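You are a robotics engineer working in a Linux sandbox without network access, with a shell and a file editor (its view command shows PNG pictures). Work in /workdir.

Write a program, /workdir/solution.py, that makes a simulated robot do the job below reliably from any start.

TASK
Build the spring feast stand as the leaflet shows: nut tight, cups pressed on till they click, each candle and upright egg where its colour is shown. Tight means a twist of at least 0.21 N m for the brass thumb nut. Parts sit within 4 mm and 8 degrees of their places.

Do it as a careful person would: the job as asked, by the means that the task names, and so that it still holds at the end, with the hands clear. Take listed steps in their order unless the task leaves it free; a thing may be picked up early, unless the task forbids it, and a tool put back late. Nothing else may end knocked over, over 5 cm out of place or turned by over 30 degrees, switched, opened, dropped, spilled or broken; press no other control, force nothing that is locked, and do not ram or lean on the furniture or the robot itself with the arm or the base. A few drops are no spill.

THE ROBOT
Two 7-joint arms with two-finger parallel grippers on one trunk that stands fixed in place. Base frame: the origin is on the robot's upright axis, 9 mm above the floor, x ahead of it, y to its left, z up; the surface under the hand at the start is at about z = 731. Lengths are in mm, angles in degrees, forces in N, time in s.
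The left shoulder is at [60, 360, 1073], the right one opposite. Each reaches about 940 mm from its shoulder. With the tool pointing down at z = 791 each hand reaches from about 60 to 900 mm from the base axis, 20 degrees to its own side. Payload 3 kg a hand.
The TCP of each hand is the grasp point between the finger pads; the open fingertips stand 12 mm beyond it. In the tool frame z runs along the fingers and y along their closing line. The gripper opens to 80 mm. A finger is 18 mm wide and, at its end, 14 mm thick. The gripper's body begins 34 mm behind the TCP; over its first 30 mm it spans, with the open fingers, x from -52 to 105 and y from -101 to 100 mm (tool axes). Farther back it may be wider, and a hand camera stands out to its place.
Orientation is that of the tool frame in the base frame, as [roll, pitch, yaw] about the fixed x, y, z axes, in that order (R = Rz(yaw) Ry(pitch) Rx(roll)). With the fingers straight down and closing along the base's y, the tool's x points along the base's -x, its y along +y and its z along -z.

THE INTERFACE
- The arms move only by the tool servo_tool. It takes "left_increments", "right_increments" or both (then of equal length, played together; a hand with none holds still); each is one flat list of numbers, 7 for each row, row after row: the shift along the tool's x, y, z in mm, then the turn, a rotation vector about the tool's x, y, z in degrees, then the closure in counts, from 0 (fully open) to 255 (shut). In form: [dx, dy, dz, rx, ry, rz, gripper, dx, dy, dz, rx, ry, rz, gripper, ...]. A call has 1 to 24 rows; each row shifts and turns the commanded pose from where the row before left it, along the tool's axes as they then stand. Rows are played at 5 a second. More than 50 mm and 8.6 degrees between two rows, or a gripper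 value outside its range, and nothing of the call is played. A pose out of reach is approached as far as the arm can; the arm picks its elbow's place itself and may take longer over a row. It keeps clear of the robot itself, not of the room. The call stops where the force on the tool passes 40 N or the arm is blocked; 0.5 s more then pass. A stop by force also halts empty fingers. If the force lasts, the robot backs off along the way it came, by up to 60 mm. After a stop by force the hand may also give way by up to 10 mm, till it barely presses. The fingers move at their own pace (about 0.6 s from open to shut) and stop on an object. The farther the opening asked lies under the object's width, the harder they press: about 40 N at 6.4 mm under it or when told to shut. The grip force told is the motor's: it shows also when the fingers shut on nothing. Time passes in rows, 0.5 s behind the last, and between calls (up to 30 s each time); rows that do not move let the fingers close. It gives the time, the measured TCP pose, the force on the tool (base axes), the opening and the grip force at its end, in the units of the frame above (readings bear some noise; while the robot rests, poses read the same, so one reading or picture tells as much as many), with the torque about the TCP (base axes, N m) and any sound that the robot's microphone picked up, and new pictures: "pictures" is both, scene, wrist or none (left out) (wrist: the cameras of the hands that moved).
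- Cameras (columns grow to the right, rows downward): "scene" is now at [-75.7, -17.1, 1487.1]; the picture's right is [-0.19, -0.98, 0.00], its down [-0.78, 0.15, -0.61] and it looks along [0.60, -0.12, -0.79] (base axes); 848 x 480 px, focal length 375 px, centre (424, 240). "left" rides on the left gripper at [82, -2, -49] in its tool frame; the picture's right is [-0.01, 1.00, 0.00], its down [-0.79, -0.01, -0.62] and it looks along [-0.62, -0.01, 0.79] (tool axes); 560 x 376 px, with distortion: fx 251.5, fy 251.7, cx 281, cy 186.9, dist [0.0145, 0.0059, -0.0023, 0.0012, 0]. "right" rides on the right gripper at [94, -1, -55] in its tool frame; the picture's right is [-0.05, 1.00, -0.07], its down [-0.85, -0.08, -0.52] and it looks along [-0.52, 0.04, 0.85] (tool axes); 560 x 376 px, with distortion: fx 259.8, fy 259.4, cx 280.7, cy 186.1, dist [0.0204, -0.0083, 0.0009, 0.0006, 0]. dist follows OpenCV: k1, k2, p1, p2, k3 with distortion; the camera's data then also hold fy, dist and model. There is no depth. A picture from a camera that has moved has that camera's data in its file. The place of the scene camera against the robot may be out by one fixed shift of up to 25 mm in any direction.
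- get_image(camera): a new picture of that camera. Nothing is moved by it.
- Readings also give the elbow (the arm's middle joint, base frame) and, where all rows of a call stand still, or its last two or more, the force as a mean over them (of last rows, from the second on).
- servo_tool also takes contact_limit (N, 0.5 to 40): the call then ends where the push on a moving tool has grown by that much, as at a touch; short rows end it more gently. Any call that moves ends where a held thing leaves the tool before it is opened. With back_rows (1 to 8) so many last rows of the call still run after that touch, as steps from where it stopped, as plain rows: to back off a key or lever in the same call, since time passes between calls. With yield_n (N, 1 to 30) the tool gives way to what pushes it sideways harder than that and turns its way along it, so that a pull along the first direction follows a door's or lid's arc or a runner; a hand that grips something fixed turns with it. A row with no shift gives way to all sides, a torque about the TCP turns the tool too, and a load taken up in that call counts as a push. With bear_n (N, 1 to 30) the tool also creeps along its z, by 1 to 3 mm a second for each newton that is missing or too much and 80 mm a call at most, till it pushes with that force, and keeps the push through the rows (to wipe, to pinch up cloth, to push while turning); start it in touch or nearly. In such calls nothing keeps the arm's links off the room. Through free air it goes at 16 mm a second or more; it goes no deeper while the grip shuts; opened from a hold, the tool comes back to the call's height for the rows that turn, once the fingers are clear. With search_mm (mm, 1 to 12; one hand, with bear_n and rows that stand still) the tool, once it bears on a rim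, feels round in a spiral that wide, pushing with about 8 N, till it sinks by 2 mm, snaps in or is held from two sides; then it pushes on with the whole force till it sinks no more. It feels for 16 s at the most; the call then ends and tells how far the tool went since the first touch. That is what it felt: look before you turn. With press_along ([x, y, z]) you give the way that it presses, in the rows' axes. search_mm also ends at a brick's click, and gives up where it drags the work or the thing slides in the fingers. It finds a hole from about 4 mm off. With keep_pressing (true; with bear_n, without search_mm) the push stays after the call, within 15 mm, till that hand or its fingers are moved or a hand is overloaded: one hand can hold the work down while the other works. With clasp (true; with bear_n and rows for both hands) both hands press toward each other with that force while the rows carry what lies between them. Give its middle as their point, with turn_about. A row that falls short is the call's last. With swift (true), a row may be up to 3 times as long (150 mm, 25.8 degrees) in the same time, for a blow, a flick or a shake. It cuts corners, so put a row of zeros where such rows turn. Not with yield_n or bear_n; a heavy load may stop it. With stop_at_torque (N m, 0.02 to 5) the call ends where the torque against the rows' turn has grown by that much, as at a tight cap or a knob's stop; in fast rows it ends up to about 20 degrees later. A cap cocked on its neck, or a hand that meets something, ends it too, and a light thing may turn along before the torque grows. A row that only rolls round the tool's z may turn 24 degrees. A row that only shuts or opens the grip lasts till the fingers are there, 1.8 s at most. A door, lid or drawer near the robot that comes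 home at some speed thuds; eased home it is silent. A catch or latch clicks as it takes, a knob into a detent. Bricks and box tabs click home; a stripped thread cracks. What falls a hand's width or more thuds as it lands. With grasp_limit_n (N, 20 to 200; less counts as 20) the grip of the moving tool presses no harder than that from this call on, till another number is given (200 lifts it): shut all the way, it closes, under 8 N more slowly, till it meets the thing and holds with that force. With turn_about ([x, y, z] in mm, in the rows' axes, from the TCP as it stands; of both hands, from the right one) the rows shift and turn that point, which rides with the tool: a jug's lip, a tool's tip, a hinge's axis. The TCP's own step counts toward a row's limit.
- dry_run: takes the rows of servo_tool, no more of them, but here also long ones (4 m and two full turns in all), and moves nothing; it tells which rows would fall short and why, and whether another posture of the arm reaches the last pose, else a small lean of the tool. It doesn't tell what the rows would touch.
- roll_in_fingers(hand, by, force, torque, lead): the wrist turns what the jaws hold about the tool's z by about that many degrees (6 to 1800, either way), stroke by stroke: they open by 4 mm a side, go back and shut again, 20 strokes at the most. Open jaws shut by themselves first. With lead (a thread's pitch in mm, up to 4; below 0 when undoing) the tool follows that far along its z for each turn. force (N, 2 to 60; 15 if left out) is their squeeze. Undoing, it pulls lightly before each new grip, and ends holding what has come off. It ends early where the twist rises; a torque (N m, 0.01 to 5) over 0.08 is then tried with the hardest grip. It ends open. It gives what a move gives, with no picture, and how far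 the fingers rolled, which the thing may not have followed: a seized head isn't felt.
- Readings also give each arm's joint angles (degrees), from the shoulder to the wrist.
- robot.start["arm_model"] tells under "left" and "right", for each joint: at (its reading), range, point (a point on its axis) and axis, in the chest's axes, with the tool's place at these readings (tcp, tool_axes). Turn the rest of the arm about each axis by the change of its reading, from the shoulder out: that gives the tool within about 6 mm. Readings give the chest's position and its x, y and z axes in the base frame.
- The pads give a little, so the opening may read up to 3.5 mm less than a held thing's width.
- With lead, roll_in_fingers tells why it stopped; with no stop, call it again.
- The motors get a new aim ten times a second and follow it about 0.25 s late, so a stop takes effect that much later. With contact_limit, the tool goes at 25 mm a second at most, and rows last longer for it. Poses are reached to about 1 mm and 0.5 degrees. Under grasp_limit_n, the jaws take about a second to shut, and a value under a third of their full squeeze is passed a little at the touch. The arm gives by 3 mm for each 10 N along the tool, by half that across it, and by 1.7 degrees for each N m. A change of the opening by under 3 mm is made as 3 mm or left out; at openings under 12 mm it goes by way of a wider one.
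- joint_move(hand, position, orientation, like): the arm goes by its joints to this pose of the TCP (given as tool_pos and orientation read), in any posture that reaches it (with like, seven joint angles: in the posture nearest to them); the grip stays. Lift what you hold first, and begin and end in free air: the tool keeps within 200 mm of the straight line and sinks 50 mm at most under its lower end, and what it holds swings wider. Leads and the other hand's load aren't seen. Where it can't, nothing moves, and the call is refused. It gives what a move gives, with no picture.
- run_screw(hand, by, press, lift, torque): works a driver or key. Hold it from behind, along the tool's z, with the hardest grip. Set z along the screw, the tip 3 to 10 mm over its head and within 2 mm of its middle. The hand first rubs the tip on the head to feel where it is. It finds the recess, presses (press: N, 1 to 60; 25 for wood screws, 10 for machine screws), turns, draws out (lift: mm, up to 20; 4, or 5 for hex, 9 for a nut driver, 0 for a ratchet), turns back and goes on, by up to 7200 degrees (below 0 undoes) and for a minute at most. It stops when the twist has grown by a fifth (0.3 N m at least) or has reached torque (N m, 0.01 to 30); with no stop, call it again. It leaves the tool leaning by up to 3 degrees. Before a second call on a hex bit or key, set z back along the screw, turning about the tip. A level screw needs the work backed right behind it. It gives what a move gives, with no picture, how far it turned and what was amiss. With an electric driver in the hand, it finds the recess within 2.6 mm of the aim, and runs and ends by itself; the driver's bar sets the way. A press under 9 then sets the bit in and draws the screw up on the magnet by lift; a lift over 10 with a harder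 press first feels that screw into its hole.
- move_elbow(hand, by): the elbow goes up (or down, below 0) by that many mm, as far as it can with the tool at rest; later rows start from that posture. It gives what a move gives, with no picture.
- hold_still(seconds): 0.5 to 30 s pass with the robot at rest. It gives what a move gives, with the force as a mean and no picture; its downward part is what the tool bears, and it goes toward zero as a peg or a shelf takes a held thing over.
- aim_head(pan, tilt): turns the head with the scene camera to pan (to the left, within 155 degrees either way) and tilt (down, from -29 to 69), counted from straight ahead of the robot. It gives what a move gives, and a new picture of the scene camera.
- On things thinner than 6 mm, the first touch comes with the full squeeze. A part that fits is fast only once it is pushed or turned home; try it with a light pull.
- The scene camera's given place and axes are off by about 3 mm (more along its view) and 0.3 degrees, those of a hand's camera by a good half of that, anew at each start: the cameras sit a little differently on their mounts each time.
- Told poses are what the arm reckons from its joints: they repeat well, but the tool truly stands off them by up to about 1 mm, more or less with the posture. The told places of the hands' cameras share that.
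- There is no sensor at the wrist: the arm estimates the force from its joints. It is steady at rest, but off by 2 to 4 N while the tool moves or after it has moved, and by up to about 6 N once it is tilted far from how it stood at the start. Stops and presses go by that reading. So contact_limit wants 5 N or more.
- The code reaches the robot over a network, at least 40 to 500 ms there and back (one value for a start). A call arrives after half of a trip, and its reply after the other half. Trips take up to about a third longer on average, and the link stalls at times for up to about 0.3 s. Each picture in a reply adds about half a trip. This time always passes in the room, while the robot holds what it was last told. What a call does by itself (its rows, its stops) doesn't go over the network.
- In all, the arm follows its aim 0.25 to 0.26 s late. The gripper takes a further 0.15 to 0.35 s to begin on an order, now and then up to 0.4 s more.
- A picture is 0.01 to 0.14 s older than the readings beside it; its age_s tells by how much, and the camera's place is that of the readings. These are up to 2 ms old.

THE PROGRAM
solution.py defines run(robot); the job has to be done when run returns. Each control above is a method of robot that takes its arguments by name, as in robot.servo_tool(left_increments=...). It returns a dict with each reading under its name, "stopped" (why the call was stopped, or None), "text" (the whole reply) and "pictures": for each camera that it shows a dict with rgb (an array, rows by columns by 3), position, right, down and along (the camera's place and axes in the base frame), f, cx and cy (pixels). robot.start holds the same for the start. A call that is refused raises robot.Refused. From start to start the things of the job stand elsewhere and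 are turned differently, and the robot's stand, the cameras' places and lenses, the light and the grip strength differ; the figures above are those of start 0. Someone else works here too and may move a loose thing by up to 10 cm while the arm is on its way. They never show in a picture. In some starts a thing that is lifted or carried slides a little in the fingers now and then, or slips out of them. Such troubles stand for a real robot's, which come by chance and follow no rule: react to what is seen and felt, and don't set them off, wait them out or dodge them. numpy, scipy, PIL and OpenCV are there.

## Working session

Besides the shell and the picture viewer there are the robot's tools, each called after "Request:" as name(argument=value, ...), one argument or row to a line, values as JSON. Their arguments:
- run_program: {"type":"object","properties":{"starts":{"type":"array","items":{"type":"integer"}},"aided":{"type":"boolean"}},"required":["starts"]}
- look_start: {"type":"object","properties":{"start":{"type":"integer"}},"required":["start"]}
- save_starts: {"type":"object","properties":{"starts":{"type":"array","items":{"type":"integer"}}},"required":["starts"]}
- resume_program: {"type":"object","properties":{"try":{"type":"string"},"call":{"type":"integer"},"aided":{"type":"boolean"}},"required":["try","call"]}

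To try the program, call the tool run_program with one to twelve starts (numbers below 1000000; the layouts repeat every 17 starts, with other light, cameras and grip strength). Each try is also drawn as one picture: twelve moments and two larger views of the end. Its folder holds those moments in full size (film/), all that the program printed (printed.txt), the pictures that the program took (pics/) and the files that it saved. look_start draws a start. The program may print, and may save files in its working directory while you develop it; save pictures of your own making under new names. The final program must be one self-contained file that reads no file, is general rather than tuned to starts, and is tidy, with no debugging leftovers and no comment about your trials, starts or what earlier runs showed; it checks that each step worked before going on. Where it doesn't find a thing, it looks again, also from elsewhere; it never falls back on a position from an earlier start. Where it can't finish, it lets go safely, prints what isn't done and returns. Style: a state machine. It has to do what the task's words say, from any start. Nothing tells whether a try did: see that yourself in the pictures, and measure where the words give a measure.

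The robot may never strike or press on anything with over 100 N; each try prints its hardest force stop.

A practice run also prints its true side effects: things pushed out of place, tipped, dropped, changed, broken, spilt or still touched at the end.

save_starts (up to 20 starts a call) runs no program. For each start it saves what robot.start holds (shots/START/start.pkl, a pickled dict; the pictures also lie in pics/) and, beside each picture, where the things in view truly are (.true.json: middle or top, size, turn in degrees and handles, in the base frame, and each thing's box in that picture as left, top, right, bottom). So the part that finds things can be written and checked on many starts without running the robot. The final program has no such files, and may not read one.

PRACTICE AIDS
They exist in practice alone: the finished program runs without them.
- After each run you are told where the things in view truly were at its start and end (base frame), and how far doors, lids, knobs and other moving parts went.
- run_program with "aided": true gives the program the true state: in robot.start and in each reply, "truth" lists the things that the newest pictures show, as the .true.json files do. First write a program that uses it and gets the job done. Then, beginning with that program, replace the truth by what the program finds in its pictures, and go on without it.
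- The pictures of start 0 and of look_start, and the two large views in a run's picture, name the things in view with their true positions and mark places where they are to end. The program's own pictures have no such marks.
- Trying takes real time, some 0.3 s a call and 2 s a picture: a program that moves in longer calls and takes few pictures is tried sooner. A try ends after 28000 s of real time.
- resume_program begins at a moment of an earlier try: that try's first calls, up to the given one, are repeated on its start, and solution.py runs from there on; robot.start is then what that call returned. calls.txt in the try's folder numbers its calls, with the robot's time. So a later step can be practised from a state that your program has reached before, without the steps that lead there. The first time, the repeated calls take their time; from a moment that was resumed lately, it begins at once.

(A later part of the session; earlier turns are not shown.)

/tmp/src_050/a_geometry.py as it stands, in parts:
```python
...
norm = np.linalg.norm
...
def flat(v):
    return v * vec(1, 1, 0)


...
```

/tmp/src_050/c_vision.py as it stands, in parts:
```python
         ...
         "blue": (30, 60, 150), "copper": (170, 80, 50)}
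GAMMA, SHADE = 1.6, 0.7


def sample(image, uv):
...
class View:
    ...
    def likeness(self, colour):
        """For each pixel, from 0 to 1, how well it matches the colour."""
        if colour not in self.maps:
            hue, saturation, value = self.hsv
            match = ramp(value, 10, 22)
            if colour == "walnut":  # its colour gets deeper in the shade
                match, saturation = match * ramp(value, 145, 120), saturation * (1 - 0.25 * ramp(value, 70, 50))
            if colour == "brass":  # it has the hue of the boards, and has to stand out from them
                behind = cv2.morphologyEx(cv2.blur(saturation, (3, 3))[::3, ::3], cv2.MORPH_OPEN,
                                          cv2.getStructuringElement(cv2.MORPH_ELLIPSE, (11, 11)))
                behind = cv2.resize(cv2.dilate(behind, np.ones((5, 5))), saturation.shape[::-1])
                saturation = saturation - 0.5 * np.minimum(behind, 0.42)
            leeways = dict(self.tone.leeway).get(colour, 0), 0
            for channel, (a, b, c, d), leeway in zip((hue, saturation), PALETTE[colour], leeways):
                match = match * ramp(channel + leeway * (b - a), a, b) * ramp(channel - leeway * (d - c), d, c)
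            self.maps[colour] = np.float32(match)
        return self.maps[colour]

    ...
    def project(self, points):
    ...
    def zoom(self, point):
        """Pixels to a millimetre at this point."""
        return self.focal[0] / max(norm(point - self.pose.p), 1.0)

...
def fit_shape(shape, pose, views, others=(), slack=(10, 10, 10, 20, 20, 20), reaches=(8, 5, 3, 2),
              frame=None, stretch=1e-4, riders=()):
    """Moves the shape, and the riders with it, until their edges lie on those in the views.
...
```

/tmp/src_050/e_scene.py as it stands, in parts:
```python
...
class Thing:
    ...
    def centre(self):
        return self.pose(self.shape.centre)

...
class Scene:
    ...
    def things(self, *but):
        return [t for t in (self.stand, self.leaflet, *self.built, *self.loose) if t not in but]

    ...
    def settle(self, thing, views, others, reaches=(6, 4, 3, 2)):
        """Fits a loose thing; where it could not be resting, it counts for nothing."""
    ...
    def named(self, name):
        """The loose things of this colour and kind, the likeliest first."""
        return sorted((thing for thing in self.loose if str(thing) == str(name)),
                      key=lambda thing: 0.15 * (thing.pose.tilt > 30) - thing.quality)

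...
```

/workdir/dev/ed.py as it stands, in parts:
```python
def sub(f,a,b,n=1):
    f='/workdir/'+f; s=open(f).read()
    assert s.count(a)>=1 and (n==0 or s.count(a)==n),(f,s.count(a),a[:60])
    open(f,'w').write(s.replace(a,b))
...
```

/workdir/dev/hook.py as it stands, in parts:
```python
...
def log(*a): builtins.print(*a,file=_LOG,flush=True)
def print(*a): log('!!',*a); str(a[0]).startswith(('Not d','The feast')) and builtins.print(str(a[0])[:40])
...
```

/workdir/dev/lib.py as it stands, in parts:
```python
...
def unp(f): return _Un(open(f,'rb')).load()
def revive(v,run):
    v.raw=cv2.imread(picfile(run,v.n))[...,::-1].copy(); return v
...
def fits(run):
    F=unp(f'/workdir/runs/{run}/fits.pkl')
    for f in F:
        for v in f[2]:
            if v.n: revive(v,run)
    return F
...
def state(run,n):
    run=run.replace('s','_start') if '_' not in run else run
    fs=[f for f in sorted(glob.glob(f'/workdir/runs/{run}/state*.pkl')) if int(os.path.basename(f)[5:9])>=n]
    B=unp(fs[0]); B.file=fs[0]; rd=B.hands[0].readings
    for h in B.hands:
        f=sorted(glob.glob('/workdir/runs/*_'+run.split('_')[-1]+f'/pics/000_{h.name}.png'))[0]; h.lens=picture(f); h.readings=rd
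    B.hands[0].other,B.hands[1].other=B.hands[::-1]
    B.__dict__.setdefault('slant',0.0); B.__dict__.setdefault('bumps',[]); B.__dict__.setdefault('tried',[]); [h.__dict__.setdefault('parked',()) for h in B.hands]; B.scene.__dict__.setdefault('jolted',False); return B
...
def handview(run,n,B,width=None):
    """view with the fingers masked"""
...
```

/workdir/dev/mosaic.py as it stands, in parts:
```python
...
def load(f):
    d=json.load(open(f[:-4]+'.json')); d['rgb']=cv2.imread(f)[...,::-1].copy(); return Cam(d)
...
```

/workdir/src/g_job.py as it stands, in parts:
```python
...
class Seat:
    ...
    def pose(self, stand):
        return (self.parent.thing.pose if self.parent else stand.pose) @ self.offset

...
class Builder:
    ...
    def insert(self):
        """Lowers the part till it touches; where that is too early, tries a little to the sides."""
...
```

View /workdir/v/a.png

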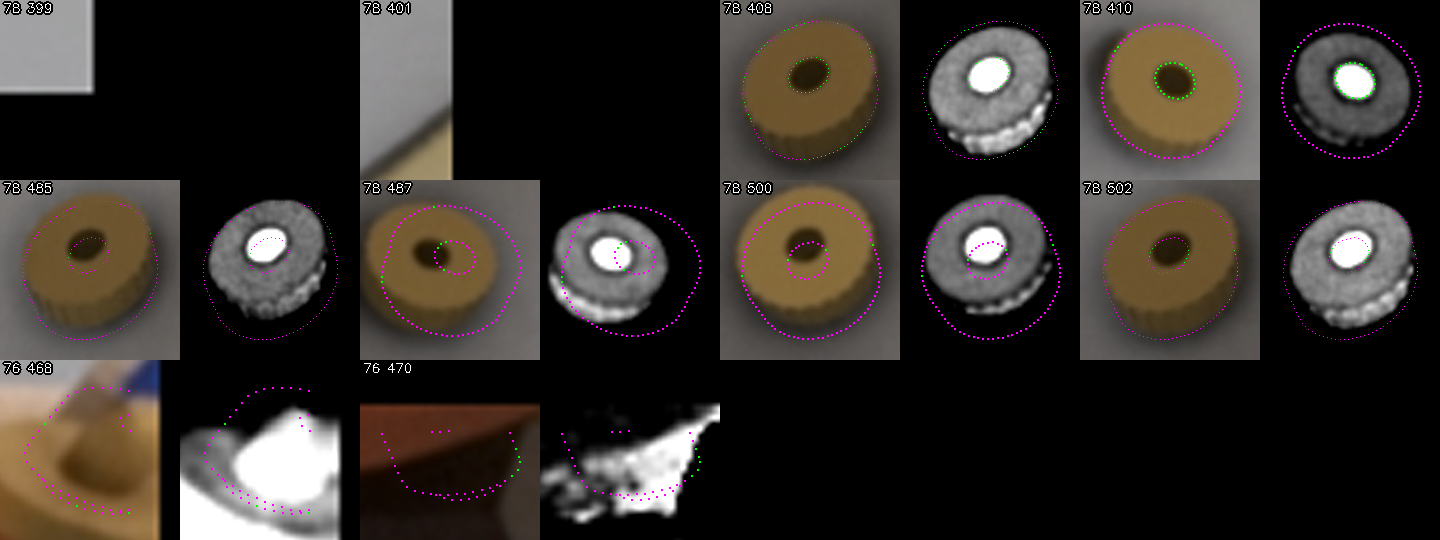

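```bash
cd /workdir; cat > /tmp/n4.py <<'E'
import sys,re; sys.path.insert(0,'/workdir/dev')
from lib import *
import lib
def allcases():
    C=[]
    for d in sorted(glob.glob('runs/04[01489]_*')+glob.glob('runs/038_*')+glob.glob('runs/050_*')):
        run=os.path.basename(d)
        if not os.path.exists(d+'/log.txt'): continue
        L=open(d+'/log.txt').read()
        for m in re.finditer(r'^LOCATE nut #(\d+).*\n((?:  .*\n)*)(PLAN|!!)',L,re.M):
            ns=[int(x) for x in re.findall(r'#(\d+) pic',m[2])][:2]
            if len(ns)<2: continue
            try: B=state(run,ns[-1] if m[3]=='PLAN' else int(m[1]))
            except Exception: continue
            V=[handview(run,n,B) for n in ns]
            c=B.scene.named('nut')
            if not c: continue
            t=min(c,key=lambda t:sum(norm(v.project(t.centre)-v.middle) for v in V))
            C.append((run[:3]+'_'+run[9:]+' '+m[1],m[3]=='PLAN',B,t,V))
    return C
if __name__=='__main__':
    for name,ok,B,t,V in allcases():
        S=B.scene; s=S.settle(t,V,S.things(t))
        print(name,'+' if ok else '-',t.centre.round(),'q %.2f'%s.quality,'h',[round(v.pose.p[2]-735) for v in V],'px',[round(28*v.zoom(t.centre)) for v in V])
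E
python /tmp/n4.py > /tmp/n4_old.txt; python - <<'E'
import sys; sys.path.insert(0,'dev')
from ed import *
sub('src/c_vision.py','''                behind = cv2.morphologyEx(cv2.blur(saturation, (3, 3))[::3, ::3], cv2.MORPH_OPEN,
                                          cv2.getStructuringElement(cv2.MORPH_ELLIPSE, (11, 11)))
''','''                span = int(self.zoom(flat(self.pose.p) + TABLE_LEVEL * Z) * WIDER_THAN_BRASS / 3) | 1
                behind = cv2.morphologyEx(cv2.blur(saturation, (3, 3))[::3, ::3], cv2.MORPH_OPEN,
                                          cv2.getStructuringElement(cv2.MORPH_ELLIPSE, [np.clip(span, 11, 31)] * 2))
''')
sub('src/c_vision.py','GAMMA, SHADE = 1.6, 0.7\n','GAMMA, SHADE = 1.6, 0.7\nTABLE_LEVEL, WIDER_THAN_BRASS = 735.0, 42.0  # both roughly\n')
E
python /tmp/n4.py > /tmp/n4_new.txt; paste <(cut -c1-200 /tmp/n4_old.txt) <(grep -o 'q [0-9.]*' /tmp/n4_new.txt); grep -n '"brass"' src/b_shapes.py
```

```text
038_100 376 + [318. 274. 751.] q 0.84 h [218, 218] px [30, 30]	q 0.85
038_100 418 - [ 776. -300.  746.] q 0.25 h [177, 175] px [32, 32]	q 0.76
038_100 433 - [ 766. -293.  749.] q 0.07 h [152, 151] px [38, 37]	q 0.15
038_100 442 + [ 776. -300.  746.] q 0.68 h [172, 173] px [32, 31]	q 0.91
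038_85 337 + [433. 375. 738.] q 0.51 h [192, 194] px [38, 38]	q 0.90
038_86 333 + [336. 216. 749.] q 0.72 h [204, 215] px [37, 34]	q 0.75
038_87 275 + [342. 299. 738.] q 0.71 h [212, 212] px [32, 32]	q 0.89
038_87 291 + [698. 477. 738.] q 0.81 h [171, 171] px [34, 34]	q 0.89
038_88 277 + [337. 218. 742.] q 0.61 h [205, 204] px [38, 38]	q 0.81
038_89 283 + [357.  22. 741.] q 0.74 h [201, 202] px [32, 31]	q 0.81
038_93 276 + [261. 121. 750.] q 0.66 h [212, 211] px [33, 33]	q 0.87
038_96 287 + [600. 262. 748.] q 0.84 h [210, 182] px [38, 40]	q 0.87
038_96 298 + [599. 262. 749.] q 0.82 h [182, 208] px [41, 40]	q 0.86
038_96 309 + [599. 262. 749.] q 0.78 h [210, 209] px [37, 41]	q 0.85
038_96 320 + [600. 262. 748.] q 0.86 h [183, 167] px [39, 37]	q 0.89
038_96 337 + [600. 262. 748.] q 0.87 h [210, 209] px [39, 35]	q 0.86
038_96 353 + [696. 599. 749.] q 0.80 h [208, 180] px [38, 42]	q 0.88
038_96 501 + [509. 134. 867.] q 0.91 h [250, 275] px [62, 52]	q 0.91
038_98 321 + [617.  50. 760.] q 0.64 h [187, 187] px [44, 45]	q 0.90
038_99 293 - [538. 377. 757.] q 0.23 h [161, 160] px [43, 43]	q 0.65
038_99 309 + [538. 377. 758.] q 0.72 h [163, 162] px [44, 43]	q 0.92
038_99 319 + [538. 377. 758.] q 0.70 h [161, 189] px [43, 38]	q 0.92
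038_99 514 - [485. 118. 861.] q 0.00 h [263, 264] px [51, 49]	q 0.00
038_99 531 - [337.  52. 753.] q 0.33 h [213, 160] px [30, 36]	q 0.38
038_99 565 + [497. 100. 861.] q 0.39 h [236, 263] px [53, 50]	q 0.39
040_101 332 + [404. 182. 736.] q 0.88 h [193, 193] px [36, 37]	q 0.88
040_105 309 + [336. 217. 741.] q 0.52 h [201, 200] px [39, 39]	q 0.74
040_107 284 + [709. 232. 750.] q 0.87 h [153, 152] px [45, 47]	q 0.91
040_91 298 + [639. 112. 754.] q 0.81 h [186, 211] px [35, 35]	q 0.94
040_92 279 + [276. 191. 756.] q 0.52 h [228, 246] px [30, 26]	q 0.53
040_92 295 - [372. -52. 769.] q 0.00 h [195, 169] px [38, 41]	q 0.00
040_92 302 + [545. 563. 756.] q 0.86 h [186, 211] px [32, 30]	q 0.93
040_94 346 + [443. 394. 746.] q 0.71 h [195, 194] px [38, 38]	q 0.86
040_95 276 - [300. 271. 738.] q 0.13 h [228, 210] px [26, 29]	q 0.49
040_95 288 - [300. 271. 737.] q 0.17 h [211, 228] px [29, 26]	q 0.46
040_95 298 + [300. 271. 738.] q 0.50 h [212, 227] px [29, 26]	q 0.54
040_95 314 + [639. 538. 737.] q 0.45 h [170, 194] px [31, 31]	q 0.77
040_97 328 + [582. 164. 749.] q 0.89 h [154, 155] px [38, 38]	q 0.92
041_102 350 + [432. 375. 737.] q 0.78 h [195, 194] px [33, 34]	q 0.93
041_103 341 + [336. 215. 750.] q 0.75 h [208, 208] px [39, 39]	q 0.84
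041_104 314 - [342. 298. 738.] q 0.18 h [172, 234] px [39, 33]	q 0.80
041_104 324 + [342. 299. 737.] q 0.49 h [216, 234] px [36, 33]	q 0.53
041_104 340 + [618. 483. 737.] q 0.63 h [197, 169] px [36, 39]	q 0.88
041_106 317 + [358.  22. 741.] q 0.64 h [192, 191] px [36, 36]	q 0.85
041_110 292 + [261. 121. 749.] q 0.71 h [211, 211] px [37, 38]	q 0.79
041_111 303 + [442. 394. 745.] q 0.75 h [200, 200] px [32, 32]	q 0.80
041_113 280 + [600. 262. 749.] q 0.74 h [204, 206] px [33, 31]	q 0.81
041_115 291 + [618.  51. 760.] q 0.85 h [163, 162] px [42, 42]	q 0.91
041_116 270 + [539. 376. 759.] q 0.92 h [187, 186] px [41, 42]	q 0.92
041_117 350 + [318. 275. 750.] q 0.71 h [224, 240] px [35, 31]	q 0.94
044_123 270 + [358.  21. 742.] q 0.78 h [199, 197] px [33, 34]	q 0.87
044_123 288 + [361.  23. 741.] q 0.84 h [172, 198] px [36, 33]	q 0.91
044_126 299 + [275. 190. 755.] q 0.53 h [233, 214] px [29, 31]	q 0.57
044_126 310 - [ 549. -143.  761.] q 0.03 h [164, 165] px [39, 40]	q 0.06
044_126 318 - [ 451. -145.  760.] q 0.00 h [163, 163] px [40, 39]	q 0.02
044_126 326 - [275. 190. 755.] q 0.00 h [233, 214] px [29, 31]	q 0.00
044_126 337 + [283. 138. 756.] q 0.91 h [213, 213] px [31, 29]	q 0.93
044_126 353 + [283. 138. 756.] q 0.58 h [233, 214] px [29, 29]	q 0.62
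044_128 385 + [442. 394. 746.] q 0.83 h [204, 204] px [34, 34]	q 0.85
048_64 385 + [617.  50. 760.] q 0.82 h [186, 187] px [41, 42]	q 0.88
048_66 488 + [318. 275. 750.] q 0.88 h [223, 223] px [32, 32]	q 0.91
048_79 361 + [600. 262. 748.] q 0.85 h [205, 177] px [31, 33]	q 0.88
048_80 749 + [582. 163. 748.] q 0.93 h [147, 147] px [43, 43]	q 0.95
048_82 528 + [538. 376. 757.] q 0.87 h [186, 185] px [36, 37]	q 0.87
048_82 539 + [538. 377. 757.] q 0.82 h [161, 160] px [37, 36]	q 0.82
049_66 343 + [318. 274. 750.] q 0.72 h [225, 225] px [31, 32]	q 0.78
049_66 386 + [ 773. -318.  745.] q 0.69 h [172, 158] px [40, 38]	q 0.93
049_68 362 + [432. 375. 737.] q 0.53 h [194, 194] px [36, 36]	q 0.81
049_72 399 - [ 647. -305.  746.] q 0.00 h [151, 149] px [46, 47]	q 0.03
049_72 406 + [359.  22. 742.] q 0.82 h [173, 198] px [31, 29]	q 0.86
049_72 424 + [359.  23. 742.] q 0.80 h [171, 198] px [31, 29]	q 0.82
049_74 308 + [640. 113. 753.] q 0.71 h [183, 212] px [40, 40]	q 0.84
049_78 526 - [300. 272. 738.] q 0.00 h [213, 231] px [38, 34]	q 0.30
049_78 533 - [ 616. -204.  742.] q 0.04 h [144, 197] px [38, 31]	q 0.16
049_78 543 - [ 537. -393.  750.] q 0.00 h [176, 176] px [38, 35]	q 0.00
049_78 549 - [ 603. -209.  750.] q 0.04 h [152, 176] px [38, 35]	q 0.05
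049_78 560 + [301. 272. 738.] q 0.43 h [209, 210] px [38, 38]	q 0.46
049_78 571 - [ 607. -198.  746.] q 0.09 h [174, 175] px [33, 33]	q 0.12
049_78 578 + [300. 272. 738.] q 0.38 h [229, 213] px [34, 38]	q 0.46
049_78 603 - [300. 271. 738.] q 0.10 h [155, 170] px [37, 40]	q 0.69
049_78 614 - [ 612. -199.  743.] q 0.01 h [197, 173] px [33, 34]	q 0.02
049_78 621 - [ 538. -406.  743.] q 0.00 h [144, 197] px [38, 31]	q 0.00
049_78 626 - [313. 245. 742.] q 0.00 h [208, 208] px [38, 38]	q 0.00
049_78 632 - [ 612. -201.  744.] q 0.09 h [145, 145] px [40, 38]	q 0.19
049_78 645 - [304. 269. 739.] q 0.08 h [231, 232] px [34, 35]	q 0.48
050_108 326 + [640. 112. 754.] q 0.55 h [183, 207] px [35, 32]	q 0.91
050_109 295 - [377. -56. 769.] q 0.00 h [195, 171] px [40, 42]	q 0.00
050_109 307 + [276. 189. 757.] q 0.83 h [227, 227] px [33, 32]	q 0.92
050_112 286 + [301. 270. 738.] q 0.63 h [211, 211] px [31, 31]	q 0.81
050_112 307 + [659. 539. 739.] q 0.83 h [172, 197] px [33, 33]	q 0.88
050_114 393 + [581. 163. 749.] q 0.87 h [177, 177] px [36, 37]	q 0.88
050_75 356 + [275. 189. 757.] q 0.91 h [185, 169] px [31, 30]	q 0.94
050_76 459 - [ 529. -259.  756.] q 0.01 h [156, 156] px [43, 45]	q 0.03
050_76 465 - [260. 122. 750.] q 0.20 h [202, 202] px [41, 40]	q 0.86
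050_76 475 - [261. 122. 750.] q 0.09 h [202, 202] px [40, 41]	q 0.82
050_76 522 + [261. 121. 750.] q 0.11 h [221, 203] px [38, 41]	q 0.50
050_78 321 - [ 610. -200.  746.] q 0.03 h [148, 172] px [38, 38]	q 0.04
050_78 332 - [ 614. -343.  751.] q 0.05 h [154, 178] px [38, 38]	q 0.05
050_78 346 - [ 623. -335.  742.] q 0.00 h [145, 173] px [38, 33]	q 0.00
050_78 352 - [ 610. -202.  740.] q 0.07 h [144, 143] px [38, 40]	q 0.13
050_78 364 + [301. 271. 739.] q 0.47 h [211, 212] px [38, 38]	q 0.50
050_78 383 - [595. 320. 749.] q 0.00 h [175, 174] px [46, 48]	q 0.00
050_78 397 - [662. 541. 738.] q 0.14 h [194, 195] px [39, 38]	q 0.86
050_78 406 - [662. 540. 739.] q 0.31 h [171, 196] px [40, 37]	q 0.82
050_78 418 + [663. 540. 739.] q 0.45 h [175, 148] px [39, 44]	q 0.83
050_78 428 - [663. 540. 739.] q 0.00 h [171, 143] px [40, 49]	q 0.00
050_78 434 - [ 612. -199.  742.] q 0.04 h [144, 208] px [38, 31]	q 0.06
050_78 452 - [ 617. -335.  750.] q 0.01 h [176, 176] px [38, 38]	q 0.01
050_78 464 - [590. 557. 742.] q 0.01 h [147, 201] px [47, 40]	q 0.04
050_78 483 - [588. 566. 737.] q 0.33 h [169, 195] px [41, 34]	q 0.85
050_78 498 - [587. 565. 739.] q 0.30 h [196, 171] px [38, 40]	q 0.75
050_78 513 - [587. 565. 738.] q 0.12 h [171, 196] px [42, 40]	q 0.88
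050_78 531 - [590. 563. 743.] q 0.19 h [145, 174] px [47, 41]	q 0.70
050_78 542 + [587. 564. 739.] q 0.35 h [144, 144] px [47, 47]	q 0.92
050_81 281 + [618.  50. 760.] q 0.89 h [184, 182] px [39, 40]	q 0.89
050_83 433 + [318. 275. 750.] q 0.79 h [211, 211] px [38, 38]	q 0.90
150:    return Shape([lathe([(12.5, 73), (16.7, 78.3), (16.7, FLANGE_TOP)], "brass"),
151:                  block(-5.9, 5.9, -5.9, 5.9, FLANGE_TOP, 99, "brass"),
152:                  lathe([(ROD_RADIUS, 99), (ROD_RADIUS, ROD_TOP)], "brass", 16)])
158:    stem = [lathe([(31, TRAY_FLOOR), (10, 19)], "brass", 16), lathe([(10, 19), (16, 43), (9, 73)], "brass", 16)]
164:        bulk += wall([(11, TRAY_FLOOR), (14, TRAY_FLOOR), (20.2, RING_TOP), (17.7, RING_TOP)], "brass", 10, at)
186:    bar = [prism(upper[i:i + 2] + lower[i:i + 2], ARM_THICKNESS, "brass") for i in range(5)]
190:    head = [lathe([(4, 3.7), (8.7, 9.1), (8.7, DISC_TOP)], "brass", 24, at),
191:            lathe([(3.1, DISC_TOP), (3.1, PEG_TOP - 2), (1.8, PEG_TOP)], "brass", 12, at)]
192:    return Shape(bar + [prism(tenon, ARM_THICKNESS, "brass")] + head)
205:    return Shape([lathe([(NUT_RADIUS, NUT_BOSS), (NUT_RADIUS, NUT_HEIGHT)], "brass"),
206:                  lathe([(8, 0), (8, NUT_BOSS)], "brass", 16)], marks)
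210:    return Shape([lathe([(CUP_RADIUS, 0), (CUP_RADIUS, CUP_HEIGHT)], "brass"),
211:                  lathe([(CUP_RADIUS, 7.5), (18.55, 10), (18.55, 11.4)], "brass")],
```

```bash
cd /workdir; cat dev/hook.py; ls runs/050_start108 | grep -v state; python - <<'E'
import json,glob
f=sorted(glob.glob('shots/*/pics/*.true.json'))[0]
d=json.load(open(f)); 
for t in (d if isinstance(d,list) else d.get('things',d)): print(t if isinstance(t,str) else {k:t[k] for k in t if k in('name','size','size_mm')})
E
```

```text
# ================= dev instrumentation
import pickle, time, traceback, builtins
np.set_printoptions(precision=1,suppress=True,linewidth=200)
_LOG=open('log.txt','w'); _N=[0]; _T0=time.time(); _TR={}; _PICS=[]
def log(*a): builtins.print(*a,file=_LOG,flush=True)
def print(*a): log('!!',*a); str(a[0]).startswith(('Not d','The feast')) and builtins.print(str(a[0])[:40])
def P_(p): return '(%.1f %.1f %.1f)'%tuple(p)
class _Robot:
    def __init__(s,r): s.r=r; s.start=r.start; s.Refused=r.Refused
    def __getattr__(s,name):
        def f(**k):
            _N[0]+=1; r=getattr(s.r,name)(**k); h=k.get('hand') or k.get('camera') or ('left' if 'left_increments' in k else 'right')
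            if name=='get_image':
                log('   #%d pic'%_N[0]); r['pictures'][h]['n']=_N[0]; _TR['now']=r.get('truth') or []
            elif name!='dry_run':
                ex={a[:25]:str(b)[:50] for a,b in r.items() if 'allow' not in a and not a.startswith(('left_','right_','chest','head','stopped in','stops so')) and a not in('text','pictures','truth','time_s') and b is not None}
                log('   #%d'%_N[0],h[0],name[:5],len(k.get(h+'_increments',()))//7,*[f'{a[:6]}={b}' for a,b in k.items() if 'incre' not in a and a not in('hand','turn_about','position','orientation','like','keep_pressing')],P_(r[h+'_tool_pos']),'F(%.0f %.0f %.0f)'%tuple(r[h+'_wrist_force']),'M',r[h+'_moment'][2],'w',r[h+'_gripper_width'],'j3 %.0f j7 %.0f'%(r[h+'_joint angles'][2],r[h+'_joint angles'][6]),ex or '')
            return r
        return f
_vi=View.__init__
def _vinit(s,picture,*a,**k): _vi(s,picture,*a,**k); s.n=picture.get('n')
View.__init__=_vinit
View.__getstate__=lambda s:{**{k:v for k,v in s.__dict__.items() if k not in('raw','rgb','hsv','covered','darkness')},'maps':{}}
Shape.__getstate__=lambda s:{k:v for k,v in s.__dict__.items() if k not in('cloud',)}
Solid.__getstate__=lambda s:{k:v for k,v in s.__dict__.items() if k not in('hull','planes')}
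Hand.__getstate__=Builder.__getstate__=lambda s:{k:({a:b for a,b in v.items() if a not in('pictures','rgb')} if k in('readings','lens') else v) for k,v in s.__dict__.items() if k!='robot'}
class _Pk(pickle.Pickler):
    def persistent_id(s,o): return o.__name__ if isinstance(o,type) and globals().get(o.__name__) is o and o.__module__==Pose.__module__ else None
class _Un(pickle.Unpickler):
    def persistent_load(s,n): return globals()[n]
_fs=fit_shape; _FITS=[]; _QUIET=[0]
def fit_shape(shape,pose,views,others=(),*a,**k):
    f=_fs(shape,pose,views,others,*a,**k)
    if not _QUIET[0]:
        F=k.get('frame') or Pose(); _FITS.append((shape,pose,[__import__('copy').copy(v) for v in views],[tuple(o) for o in others],a,k,f))
        for v in _FITS[-1][2]: v.in_front=list(v.in_front)
        _slim()
        log('  fit%d r%.0f'%(len(_FITS)-1,shape.radius),[v.n for v in views],'d',P_((f.pose.p-pose.p)@F.R),'rot',P_(turn_vector(f.pose.R@pose.R.T)@F.R),'sup %.2f len %.0f'%(f.support,f.length))
    return f
def _quiet(cls,name):
    o=getattr(cls,name)
    def f(*a,**k):
        _QUIET[0]+=1
        try: return o(*a,**k)
        finally: _QUIET[0]-=1
    setattr(cls,name,f)
for _n in('__init__','detect','review'): _quiet(Scene,_n)
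for _n in('measure_hold','sight'): _quiet(Builder,_n)
def _keep(t,views,others):
    _FITS.append((t.shape,t.pose,[__import__('copy').copy(v) for v in views],[tuple(o) for o in others],(),{},Fit(t.pose,t.quality,0))); _FITS[-1][5].update(kind=t.kind,colour=t.colour,truth=_TR.get('now'))
    for v in _FITS[-1][2]: v.in_front=list(v.in_front)[:1]
    _slim(); return len(_FITS)-1
def _slim():
    for v in _FITS[-1][2]: v.__dict__=v.__getstate__()
_mh=Builder.measure_hold; _sg=Builder.sight; _rf=refit; _Q=[]
def refit(*a,**k):
    t=_rf(*a,**k); _Q.append(t); del _Q[:-12]; return t
def _mh2(s):
    h=s.hand; T=h.pose; old=h.hold; p0=h.load.pose; ref=s.gripped; del _Q[:]; r=_mh(s); e0=_true(replace(h.load,pose=p0),T.R); h.load.pose=T@h.hold
    log('  hold',h.load,'ref',ref.n,'q',*['%.2f'%t.quality for t in _Q],'prior',e0,*(['SLID',P_(h.hold(h.load.shape.centre)-old(h.load.shape.centre)),'r%.1f'%turn_vector(h.hold.R@old.R.T)[1],'now',_true(h.load,T.R)] if r else [])); return r
def _sg2(s,seat,views):
    t,ok=_sg(s,seat,views); I=seat.ideal(s.scene.stand); log('  sight',seat,'fit%d'%_keep(t,views,s.scene.things(seat.thing)),ok,'q%.2f off'%t.quality,P_(seat.pose(s.scene.stand).local(t.pose.p)),'ideal',P_(I.local(t.pose.p)),'tilt %.1f'%t.pose.tilt,_true(t)); _FITS[-1][5].update(place=seat.pose(s.scene.stand),released=seat.thing.pose); return t,ok
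Builder.measure_hold=_mh2; Builder.sight=_sg2
def _true(t,R=np.eye(3)):
    m=[x for x in _TR.get('now',()) if t.kind in x['name'].replace('candle arm','arm').replace('candle cup','cup').replace('walnut','') and (t.colour or '') in x['name']]
    if not m: return ''
    x=min(m,key=lambda x:norm(x['centre']-t.centre)); return 'err'+P_((t.centre-x['centre'])@R)+' tilt %.0f/%d dyaw %.0f'%(t.pose.tilt,x['tilt'],wrap(t.pose.yaw-x['yaw'],SYMMETRY.get(t.kind,1)))
def _wrap(name):
    o=getattr(Builder,name)
    def f(s):
        if name in('choose','align','recover','inspect','press','tighten','plan','hand_over'):
            with open(f'state{_N[0]:04d}_{name}.pkl','wb') as fh: _Pk(fh).dump(s)
        if globals().get('STOP') and STOP(s,name): return State.END
        log(name.upper(),s.seat or '','#%d t%.0f'%(_N[0],time.time()-_T0)); r=o(s)
        if name in('plan',): t=s.thing; log('  =',t,P_(t.centre),'tilt %.1f q %.2f'%(t.pose.tilt,t.quality),_true(t),'| %s cost %.0f lean %.0f spin %.0f'%(s.errand and s.errand.name,s.option.cost,180-s.option.tool.tilt,spin_of(s.option.tool.R)) if s.option else '')
        if name=='read_leaflet': log('  stand',P_(s.scene.stand.pose.p),'yaw %.1f scale %.4f'%(s.scene.stand.pose.yaw,s.scene.scale),[x.colour for x in s.seats if x.colour],len(s.scene.loose))
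        return r
    setattr(Builder,name,f)
for _s in State:
    if _s is not State.END: _wrap(_s.name.lower())
_ntw=Builder.feel_nut
def _nuttruth(s):
    s.hand.picture(); T=_TR['now']; n=[x for x in T if 'thumb' in x['name']]; t=[x for x in T if 'stand' in x['name']]
    return 'nut yaw %d z %s stand yaw %d at %s'%(wrap(n[0]['yaw']-t[0]['yaw']),n[0]['centre'][2],t[0]['yaw'],t[0]['centre']) if n and t else ''
def _ntw2(s,top):
    r=_ntw(s,top); log('  twist top %.2f over seat %.2f'%(r,r-s.seat.pose(s.scene.stand)(s.scene.scale*NUT_HEIGHT*Z)[2]),_nuttruth(s) if globals().get('NUTT') else ''); return r
Builder.feel_nut=_ntw2
_pl=Hand.play
def _pl2(s,poses,**k):
    j0=j=s.joints; low=abs(j[5]); hi=j[3]
    for p in poses:
        if j is not None: j=s.linkage.solve(j,p)
        if j is not None: low=min(low,abs(j[5])); hi=max(hi,j[3])
    r=_pl(s,poses,**k)
    if not r['stopped'] and 'bear_n' not in k and (j is None or np.abs(j-s.joints).max()>12): log('  posture from',j0.round(),'pred',None if j is None else j.round(),'real',s.joints.round(),'min j6 %.0f max j4 %.0f rows %d'%(low,hi,len(poses)))
    return r
Hand.play=_pl2
def run(robot):
    R=_Robot(robot)
    try:
        if globals().get('RESUME'):
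            import re,json,glob,os
            B=_Un(open(RESUME,'rb')).load(); B.robot=R; rd=dict(robot.start); d=os.path.dirname(RESUME); n,name=re.search(r'state(\d+)_(\w+)\.pkl',RESUME).groups(); _N[0]=int(n)
            for h in B.hands:
                f=sorted(glob.glob('/workdir/runs/*_'+d.split('_')[-1]+f'/pics/000_{h.name}.png'))[0]; h.lens=json.load(open(f[:-4]+'.json')); h.lens['rgb']=cv2.imread(f); h.robot=R; h.readings=rd
            B.hands[0].other,B.hands[1].other=B.hands[::-1]; B.__dict__.setdefault('slant',0.0); B.__dict__.setdefault('bumps',[]); B.__dict__.setdefault('tried',[]); [h.__dict__.setdefault('parked',()) for h in B.hands]; B.scene.__dict__.setdefault('jolted',False); globals().get('PREP') and PREP(B)
            B.run(State[name.upper()])
        else:
            if robot.start.get('truth'):
                try: R.aim_head(pan=150,tilt=0)
                except robot.Refused as e: log('!! aim_head',e); _N[0]-=1
            Builder(R).run()
    except Exception: log(traceback.format_exc()); builtins.print(traceback.format_exc()[-500:])
    finally:
        with open('fits.pkl','wb') as fh: _Pk(fh).dump(_FITS)
calls.txt
film
film.png
fits.pkl
log.txt
pics
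printed.txt
solution.py
{'name': 'copper feast stand', 'size': [253.0, 253.0, 130.0]}
{'name': 'walnut hub block', 'size': [51.0, 51.0, 20.0]}
{'name': 'copper top dish', 'size': [96.0, 96.0, 28.0]}
{'name': 'ribboned wheat pot', 'size': [55.0, 55.0, 87.0]}
{'name': 'brass candle arm', 'size': [89.0, 18.0, 37.0]}
{'name': 'red feast candle', 'size': [20.0, 20.0, 84.0]}
{'name': 'red wooden egg', 'size': [39.0, 39.0, 51.0]}
{'name': 'brass candle arm', 'size': [89.0, 18.0, 37.0]}
{'name': 'blue feast candle', 'size': [20.0, 20.0, 84.0]}
{'name': 'blue wooden egg', 'size': [39.0, 39.0, 51.0]}
{'name': 'brass candle arm', 'size': [89.0, 18.0, 37.0]}
{'name': 'green feast candle', 'size': [20.0, 20.0, 84.0]}
{'name': 'green wooden egg', 'size': [39.0, 39.0, 51.0]}
{'name': 'brass candle arm', 'size': [89.0, 18.0, 37.0]}
{'name': 'yellow feast candle', 'size': [20.0, 20.0, 84.0]}
{'name': 'yellow wooden egg', 'size': [39.0, 39.0, 51.0]}
```

```bash
cd /workdir; cat > /tmp/n5.py <<'E'
import sys,re,collections; sys.path.insert(0,'/workdir/dev')
from lib import *
import lib
WS=(1,42,52,65)
R=collections.defaultdict(list)
def clear(V):
    for v in V: v.maps={}
for d in sorted(glob.glob('runs/050_*')+glob.glob('runs/041_*')):
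    run=os.path.basename(d); L=open(d+'/log.txt').read()
    for m in re.finditer(r'^LOCATE (nut|cup|arm) #(\d+).*\n((?:  .*\n)*)(PLAN)',L,re.M):
        ns=[int(x) for x in re.findall(r'#(\d+) pic',m[3])][:2]
        if len(ns)<2: continue
        B=state(run,ns[-1]); t=B.thing; S=B.scene; V=[handview(run,n,B) for n in ns]; q=[]; c=[]
        for w in WS:
            lib.WIDER_THAN_BRASS=w; clear(V); s=S.settle(t,V,S.things(t)); q.append(s.quality); c.append(norm(s.centre-t.centre))
        R['loc '+m[1]].append(q+c)
    if not os.path.exists(d+'/fits.pkl'): continue
    for shape,pose,V,others,a,k,f in unp(d+'/fits.pkl')[::2]:
        if 'brass' not in shape.colours or not all(v.n for v in V): continue
        for v in V: revive(v,run)
        name=('sight ' if 'kind' in k else 'fit ')+'r%d'%(round(shape.radius/4)*4)
        if 'kind' in k: k=dict(slack=(1,1,1,3,3,3))
        q=[];c=[]
        for w in WS:
            lib.WIDER_THAN_BRASS=w; clear(V); g=fit_shape(shape,pose,V,others,*a,**k); q.append(g.support); c.append(g.pose.p)
        R[name].append(q+[norm(x-c[0]) for x in c])
        for v in V: v.__dict__={a:b for a,b in v.__dict__.items() if a not in('raw','rgb','hsv','covered','darkness')}; v.maps={}
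for k,r in R.items():
    r=np.array(r); print(k,len(r),'mean',r[:,:4].mean(0),'p5',np.percentile(r[:,:4],5,0),'min',r[:,:4].min(0),'shift max',r[:,4:].max(0))
E
time python /tmp/n5.py
```

```text
loc arm 103 mean [0.83 0.84 0.84 0.84] p5 [0.69 0.69 0.69 0.69] min [0.52 0.52 0.52 0.52] shift max [2.11 2.04 2.04 2.07]
loc nut 23 mean [0.68 0.83 0.83 0.83] p5 [0.36 0.5  0.5  0.51] min [0.11 0.5  0.5  0.5 ] shift max [0.47 0.49 0.49 0.46]
loc cup 96 mean [0.85 0.89 0.91 0.91] p5 [0.62 0.72 0.72 0.72] min [0.57 0.64 0.65 0.65] shift max [0.69 0.82 0.81 0.82]
fit r136 150 mean [0.62 0.63 0.62 0.63] p5 [0.32 0.33 0.33 0.33] min [0.13 0.13 0.13 0.13] shift max [0.   3.09 2.3  2.78]
fit r32 12 mean [0.6 0.6 0.6 0.6] p5 [0.44 0.45 0.45 0.45] min [0.44 0.45 0.45 0.45] shift max [0.   0.09 0.08 0.04]
fit r48 43 mean [0.86 0.87 0.87 0.87] p5 [0.65 0.67 0.68 0.69] min [0.56 0.56 0.57 0.56] shift max [0.   0.26 0.26 0.26]
sight r48 18 mean [0.92 0.92 0.93 0.93] p5 [0.73 0.74 0.78 0.76] min [0.71 0.74 0.73 0.73] shift max [0.   0.25 0.08 0.09]
fit r16 8 mean [0.92 0.95 0.95 0.95] p5 [0.84 0.9  0.9  0.9 ] min [0.8  0.88 0.88 0.88] shift max [0.   0.04 0.04 0.04]
fit r20 75 mean [0.89 0.89 0.9  0.91] p5 [0.72 0.72 0.75 0.82] min [0.64 0.64 0.64 0.67] shift max [0.   0.44 0.44 0.44]
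sight r20 36 mean [0.9  0.91 0.92 0.95] p5 [0.75 0.76 0.83 0.89] min [0.7  0.72 0.72 0.88] shift max [0.   0.12 0.17 0.56]
fit r132 171 mean [0.64 0.64 0.64 0.64] p5 [0.36 0.36 0.36 0.36] min [0.09 0.09 0.09 0.09] shift max [0.   1.5  1.16 1.04]
fit r44 35 mean [0.89 0.9  0.9  0.9 ] p5 [0.77 0.78 0.78 0.78] min [0.69 0.7  0.7  0.7 ] shift max [0.   0.14 0.18 0.2 ]
sight r44 15 mean [0.91 0.92 0.92 0.92] p5 [0.63 0.64 0.64 0.65] min [0.57 0.59 0.62 0.64] shift max [0.   0.12 0.15 0.15]
fit r28 11 mean [0.57 0.57 0.57 0.57] p5 [0.39 0.39 0.39 0.39] min [0.38 0.38 0.38 0.38] shift max [0.   0.22 0.05 0.05]
sight r16 6 mean [0.89 0.89 0.89 0.89] p5 [0.84 0.84 0.84 0.84] min [0.84 0.84 0.84 0.84] shift max [0. 0. 0. 0.]
fit r128 50 mean [0.7 0.7 0.7 0.7] p5 [0.54 0.53 0.54 0.53] min [0.51 0.51 0.51 0.51] shift max [0.   0.05 0.08 0.06]
fit r140 72 mean [0.65 0.65 0.65 0.65] p5 [0.47 0.46 0.47 0.46] min [0.34 0.34 0.34 0.34] shift max [0.   0.05 0.13 0.12]
real	7m13.129s
user	6m58.511s
sys	0m3.968s
```

```bash
cd /workdir; grep -n "!!" runs/050_start95/log.txt | head -30; grep -n -m1 -B42 -A75 "sits askew" runs/050_start95/log.txt | cut -c1-190
```

```text
1:!! aim_head no such method
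48:!! read_leaflet (start): the stand is not where it was
340:!! The arm sits askew, and is set anew.
416:!! verify (arm): the part has left its seat
477:!! verify (arm): the part has left its seat
536:!! verify (arm): the part has left its seat
618:!! verify (arm): the part has left its seat
648:!! locate (arm): the part can't be made out
661:!! plan (arm): there is no room to take the part
740:!! verify (arm): the part has left its seat
760:!! locate (arm): the part is not where it was
846:!! verify (arm): the part has left its seat
871:!! plan (arm): there is no room to take the part
902:!! plan (arm): there is no room to take the part
914:!! plan (arm): there is no room to take the part
298-   #198 pic
299-   #199 l servo 5 (483.8 267.0 864.2) F(1 0 1) M -0.03 w 60.6 j3 2 j7 13 
300-   #200 pic
301-   #201 l servo 20 (485.1 180.5 871.8) F(-1 -1 1) M 0.0 w 60.6 j3 19 j7 -124 
302-   #202 pic
303-PLAN arm #202 t670
304-  = arm (450.2 212.1 753.5) tilt 6.2 q 0.89 err(-0.8 0.1 -0.5) tilt 6/6 dyaw 0 | ALIGN cost 33 lean 6 spin -8
305-PICK arm #202 t671
306-   #203 l servo 1 (484.9 180.5 871.8) F(-1 -1 1) M 0.01 w 22.6 j3 19 j7 -124 
307-   #204 l servo 22 (487.1 206.3 795.2) F(-0 2 2) M 0.05 w 22.6 j3 0 j7 10 
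308-   #205 pic
309-  fit34 r47 [205] d (0.1 0.3 -0.2) rot (-0.1 0.3 0.3) sup 0.84 len 523
310-   #206 l servo 10 contac=9.0 (485.1 207.1 771.0) F(-1 1 1) M 0.03 w 22.6 j3 0 j7 10 
311-   #207 l servo 1 grasp_=200 (485.1 207.1 771.0) F(-0 1 0) M 0.02 w 4.2 j3 0 j7 10 
312-   #208 pic
313-   #209 l servo 8 (484.3 206.6 821.1) F(0 1 2) M -0.1 w 4.2 j3 -0 j7 10 
314-ALIGN arm #209 t687
315-   #210 l servo 8 (470.0 27.9 896.0) F(-1 0 1) M -0.11 w 4.2 j3 7 j7 42 
316-   #211 pic
317-   #212 l servo 7 (495.5 -79.4 895.9) F(-1 1 2) M 0.06 w 4.2 j3 7 j7 51 
318-   #213 pic
319-   #214 pic
320-  hold arm ref 208 q 0.71 0.54 0.59 0.59 0.55 0.50 0.63 0.36 0.48 0.61 0.35 prior err(0.4 -0.6 1.0) tilt 0/1 dyaw 0
321-  fit35 r137 [211, 213] d (-0.0 0.1 -0.0) rot (0.0 -0.0 0.2) sup 0.79 len 2684
322-  fit36 r37 [211, 213] d (-0.1 -0.2 -0.0) rot (-0.0 -0.0 -0.2) sup 0.97 len 1021
323-INSERT arm #214 t698
324-   #215 l servo 6 (467.7 -28.6 887.8) F(-1 0 2) M -0.02 w 4.2 j3 7 j7 48 
325-   #216 l servo 4 contac=9.0 (467.5 -29.2 872.7) F(-1 2 2) M 0.0 w 4.2 j3 7 j7 47 
326-   #217 l servo 17 contac=6.5 (467.4 -29.5 848.1) F(-0 1 3) M -0.04 w 4.2 j3 7 j7 47 {'stopped': 'stopped in row 13 (left hand): the force on the to'}
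327-RELEASE arm #217 t709
328-   #218 l servo 1 (467.4 -29.5 848.3) F(-0 0 3) M -0.07 w 14.2 j3 7 j7 47 
329-   #219 l servo 6 (475.9 -27.8 887.8) F(-1 0 2) M -0.09 w 14.2 j3 7 j7 48 
330-VERIFY arm #219 t714
331-   #220 pic
332-  fit37 r137 [220] d (0.2 0.1 -0.0) rot (-0.0 0.0 -0.0) sup 0.72 len 1536
333-  sight arm fit38 True q0.29 off (0.5 0.4 -0.4) ideal (0.5 0.4 -0.4) tilt 1.5 err(0.5 -0.7 2.7) tilt 1/4 dyaw -0
334-   #221 l servo 9 (449.1 6.3 895.7) F(-0 -0 3) M 0.0 w 14.2 j3 10 j7 14 
335-   #222 pic
336-   #223 l servo 5 (393.1 -89.4 893.9) F(-1 0 2) M -0.05 w 14.2 j3 13 j7 28 
337-   #224 pic
338-  fit39 r137 [222, 224] d (-0.5 0.4 0.0) rot (0.0 0.0 -0.1) sup 0.76 len 3146
339-  sight arm fit40 False q0.38 off (1.4 0.2 0.1) ideal (1.4 0.2 0.1) tilt 13.9 err(-0.6 -1.9 2.5) tilt 14/4 dyaw 2
340:!! The arm sits askew, and is set anew.
341-PLAN arm #224 t724
342-  = arm (430.4 -38.9 833.5) tilt 13.9 q 0.89 err(-0.6 -1.9 2.5) tilt 14/4 dyaw 2 | SET_ASIDE cost 52 lean 14 spin -75
343-PICK arm #224 t727
344-   #225 l servo 1 (393.6 -89.0 893.9) F(-2 0 2) M -0.04 w 35.2 j3 13 j7 28 
345-   #226 l servo 10 (392.2 -38.1 877.4) F(-1 0 2) M 0.01 w 35.2 j3 24 j7 -24 
346-   #227 pic
347-  fit41 r47 [227] d (-0.9 -0.6 -0.4) rot (-0.4 0.4 2.3) sup 0.30 len 364
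348-   #228 l servo 12 contac=9.0 (393.8 -44.2 849.1) F(-2 2 1) M 0.01 w 35.2 j3 20 j7 -21 
349-   #229 l servo 1 grasp_=200 (393.9 -44.2 849.2) F(-1 2 1) M -0.01 w 16.2 j3 20 j7 -21 
350-   #230 pic
351-   #231 l servo 8 (394.0 -43.6 898.9) F(-2 -0 -0) M -0.02 w 16.2 j3 26 j7 -26 
352-SET_ASIDE arm #231 t740
353-   #232 pic
354-  hold arm ref 230 q 0.30 0.32 prior err(-1.3 -1.1 -1.7) tilt 13/4 dyaw 2
355-   #233 l servo 24 (527.3 461.6 926.7) F(-1 1 1) M 0.07 w 16.2 j3 2 j7 83 {'heard': 'thud'}
356-   #234 l servo 9 (551.5 548.8 790.2) F(-1 1 2) M -0.05 w 16.2 j3 -3 j7 95 
357-   #235 l servo 16 contac=6.5 (553.3 549.5 757.9) F(-0 1 2) M -0.04 w 15.9 j3 -3 j7 95 {'stopped': 'stopped in row 16 (left hand): the force on the to'}
358-   #236 l servo 1 (552.1 549.3 758.3) F(1 0 1) M -0.08 w 26.0 j3 -3 j7 95 
359-   #237 l servo 6 (555.6 551.0 798.3) F(-1 1 1) M -0.03 w 26.0 j3 -4 j7 95 
360-CHOOSE arm #237 t761
361-CHECK_SEAT arm #237 t761
362-   #238 l servo 20 (479.4 404.6 1062.6) F(-1 1 1) M -0.05 w 26.0 j3 0 j7 -6 
363-   #239 r servo 20 (365.1 -55.8 930.2) F(0 -1 -1) M 0.26 w 47.9 j3 34 j7 -111 
364-   #240 pic
365-   #241 r servo 5 (462.8 -1.8 930.2) F(-1 -1 -2) M 0.01 w 47.9 j3 32 j7 -100 
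366-   #242 pic
367-  fit42 r137 [240, 242] d (0.0 -0.2 -0.0) rot (-0.0 0.0 -0.1) sup 0.61 len 1947
368-  fit43 r47 [240, 242] d (0.8 -1.0 -0.4) rot (0.0 0.8 -0.2) sup 0.08 len 685
369-  fit44 r47 [240, 242] d (-0.1 1.3 -0.4) rot (0.5 0.0 0.7) sup 0.10 len 783
370-  fit45 r47 [240, 242] d (0.1 -0.7 0.9) rot (2.4 -1.6 -1.4) sup 0.08 len 846
371-  fit46 r47 [240, 242] d (0.4 -0.6 -2.8) rot (-1.4 1.7 -1.5) sup 0.07 len 892
372-CHOOSE arm #242 t792
373-LOCATE arm #242 t793
374-   #243 r servo 20 (480.0 -454.1 1063.2) F(-1 -2 -0) M 0.15 w 47.9 j3 22 j7 -19 
375-   #244 l servo 9 (622.1 428.7 861.1) F(1 0 1) M -0.12 w 26.0 j3 8 j7 -71 
376-   #245 pic
377-   #246 l servo 5 (678.5 523.2 862.0) F(1 2 2) M -0.12 w 26.0 j3 4 j7 -73 
378-   #247 pic
379-PLAN arm #247 t807
380-  = arm (651.6 468.7 744.6) tilt 6.8 q 0.89 err(-0.4 -0.3 -0.4) tilt 7/6 dyaw -0 | ALIGN cost 19 lean 7 spin -68
381-PICK arm #247 t808
382-   #248 l servo 1 (678.5 523.0 861.9) F(0 1 1) M -0.08 w 23.0 j3 4 j7 -73 
383-   #249 l servo 11 (662.3 441.0 794.4) F(-1 1 4) M 0.02 w 23.0 j3 4 j7 -86 
384-   #250 pic
385-  fit47 r47 [250] d (-0.2 0.5 -0.2) rot (0.2 0.4 0.0) sup 0.98 len 529
386-   #251 l servo 13 contac=9.0 (663.4 439.2 762.5) F(-0 0 1) M 0.03 w 23.0 j3 4 j7 -86 
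387-   #252 l servo 1 grasp_=200 (663.4 439.1 762.5) F(-0 0 1) M 0.04 w 4.0 j3 4 j7 -86 
388-   #253 pic
389-   #254 l servo 8 (663.0 438.9 812.9) F(-1 0 1) M -0.13 w 4.0 j3 4 j7 -85 
390-ALIGN arm #254 t820
391-   #255 l servo 17 (458.0 24.0 894.7) F(-1 -0 0) M 0.06 w 4.0 j3 10 j7 55 
392-   #256 pic
393-   #257 l servo 7 (484.3 -81.3 896.6) F(0 -0 1) M -0.05 w 4.0 j3 8 j7 63 
394-   #258 pic
395-   #259 pic
396-  hold arm ref 253 q 0.97 0.67 0.72 0.73 0.73 0.73 0.53 0.56 0.53 0.46 0.21 prior err(-0.3 -0.2 0.5) tilt 0/0 dyaw 1
397-  fit48 r137 [256, 258] d (-0.0 -0.7 -0.0) rot (0.0 -0.0 0.2) sup 0.65 len 2551
398-  fit49 r37 [256, 258] d (0.9 0.2 0.0) rot (-0.0 0.0 0.0) sup 0.19 len 958
399-INSERT arm #259 t833
400-   #260 l servo 6 (464.8 -29.8 888.0) F(-0 0 1) M 0.1 w 4.0 j3 8 j7 60 
401-   #261 l servo 4 contac=9.0 (465.0 -29.8 872.7) F(2 0 2) M 0.09 w 4.0 j3 8 j7 61 
402-   #262 l servo 16 contac=6.5 (465.4 -30.6 846.9) F(1 0 3) M -0.05 w 4.0 j3 7 j7 61 {'stopped': 'stopped in row 13 (left hand): the force on the to'}
403-RELEASE arm #262 t843
404-   #263 l servo 1 (465.1 -30.2 846.9) F(1 1 2) M -0.08 w 14.0 j3 8 j7 61 
405-   #264 l servo 6 (464.9 -29.4 886.6) F(0 0 1) M -0.07 w 14.0 j3 8 j7 60 
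406-VERIFY arm #264 t847
407-   #265 pic
408-  fit50 r137 [265] d (-0.0 0.3 -0.0) rot (-0.0 0.0 -0.1) sup 0.68 len 1680
409-  sight arm fit51 True q0.05 off (-0.9 0.7 -2.1) ideal (-0.9 0.7 -2.1) tilt 0.8 err(-9.5 25.6 90.3) tilt 1/90 dyaw 37
410-   #266 l servo 8 (449.9 6.5 893.3) F(1 2 1) M -0.01 w 14.0 j3 14 j7 15 
411-   #267 pic
412-   #268 l servo 5 (395.3 -89.6 893.1) F(-1 1 1) M 0.04 w 14.0 j3 16 j7 29 
413-   #269 pic
414-  fit52 r137 [267, 269] d (-0.6 0.2 0.0) rot (-0.0 0.0 -0.1) sup 0.65 len 3166
415-  sight arm fit53 False q0.08 off (-1.5 -0.1 -2.4) ideal (-1.5 -0.1 -2.4) tilt 10.8 err(-9.9 28.4 93.7) tilt 11/90 dyaw 34
```

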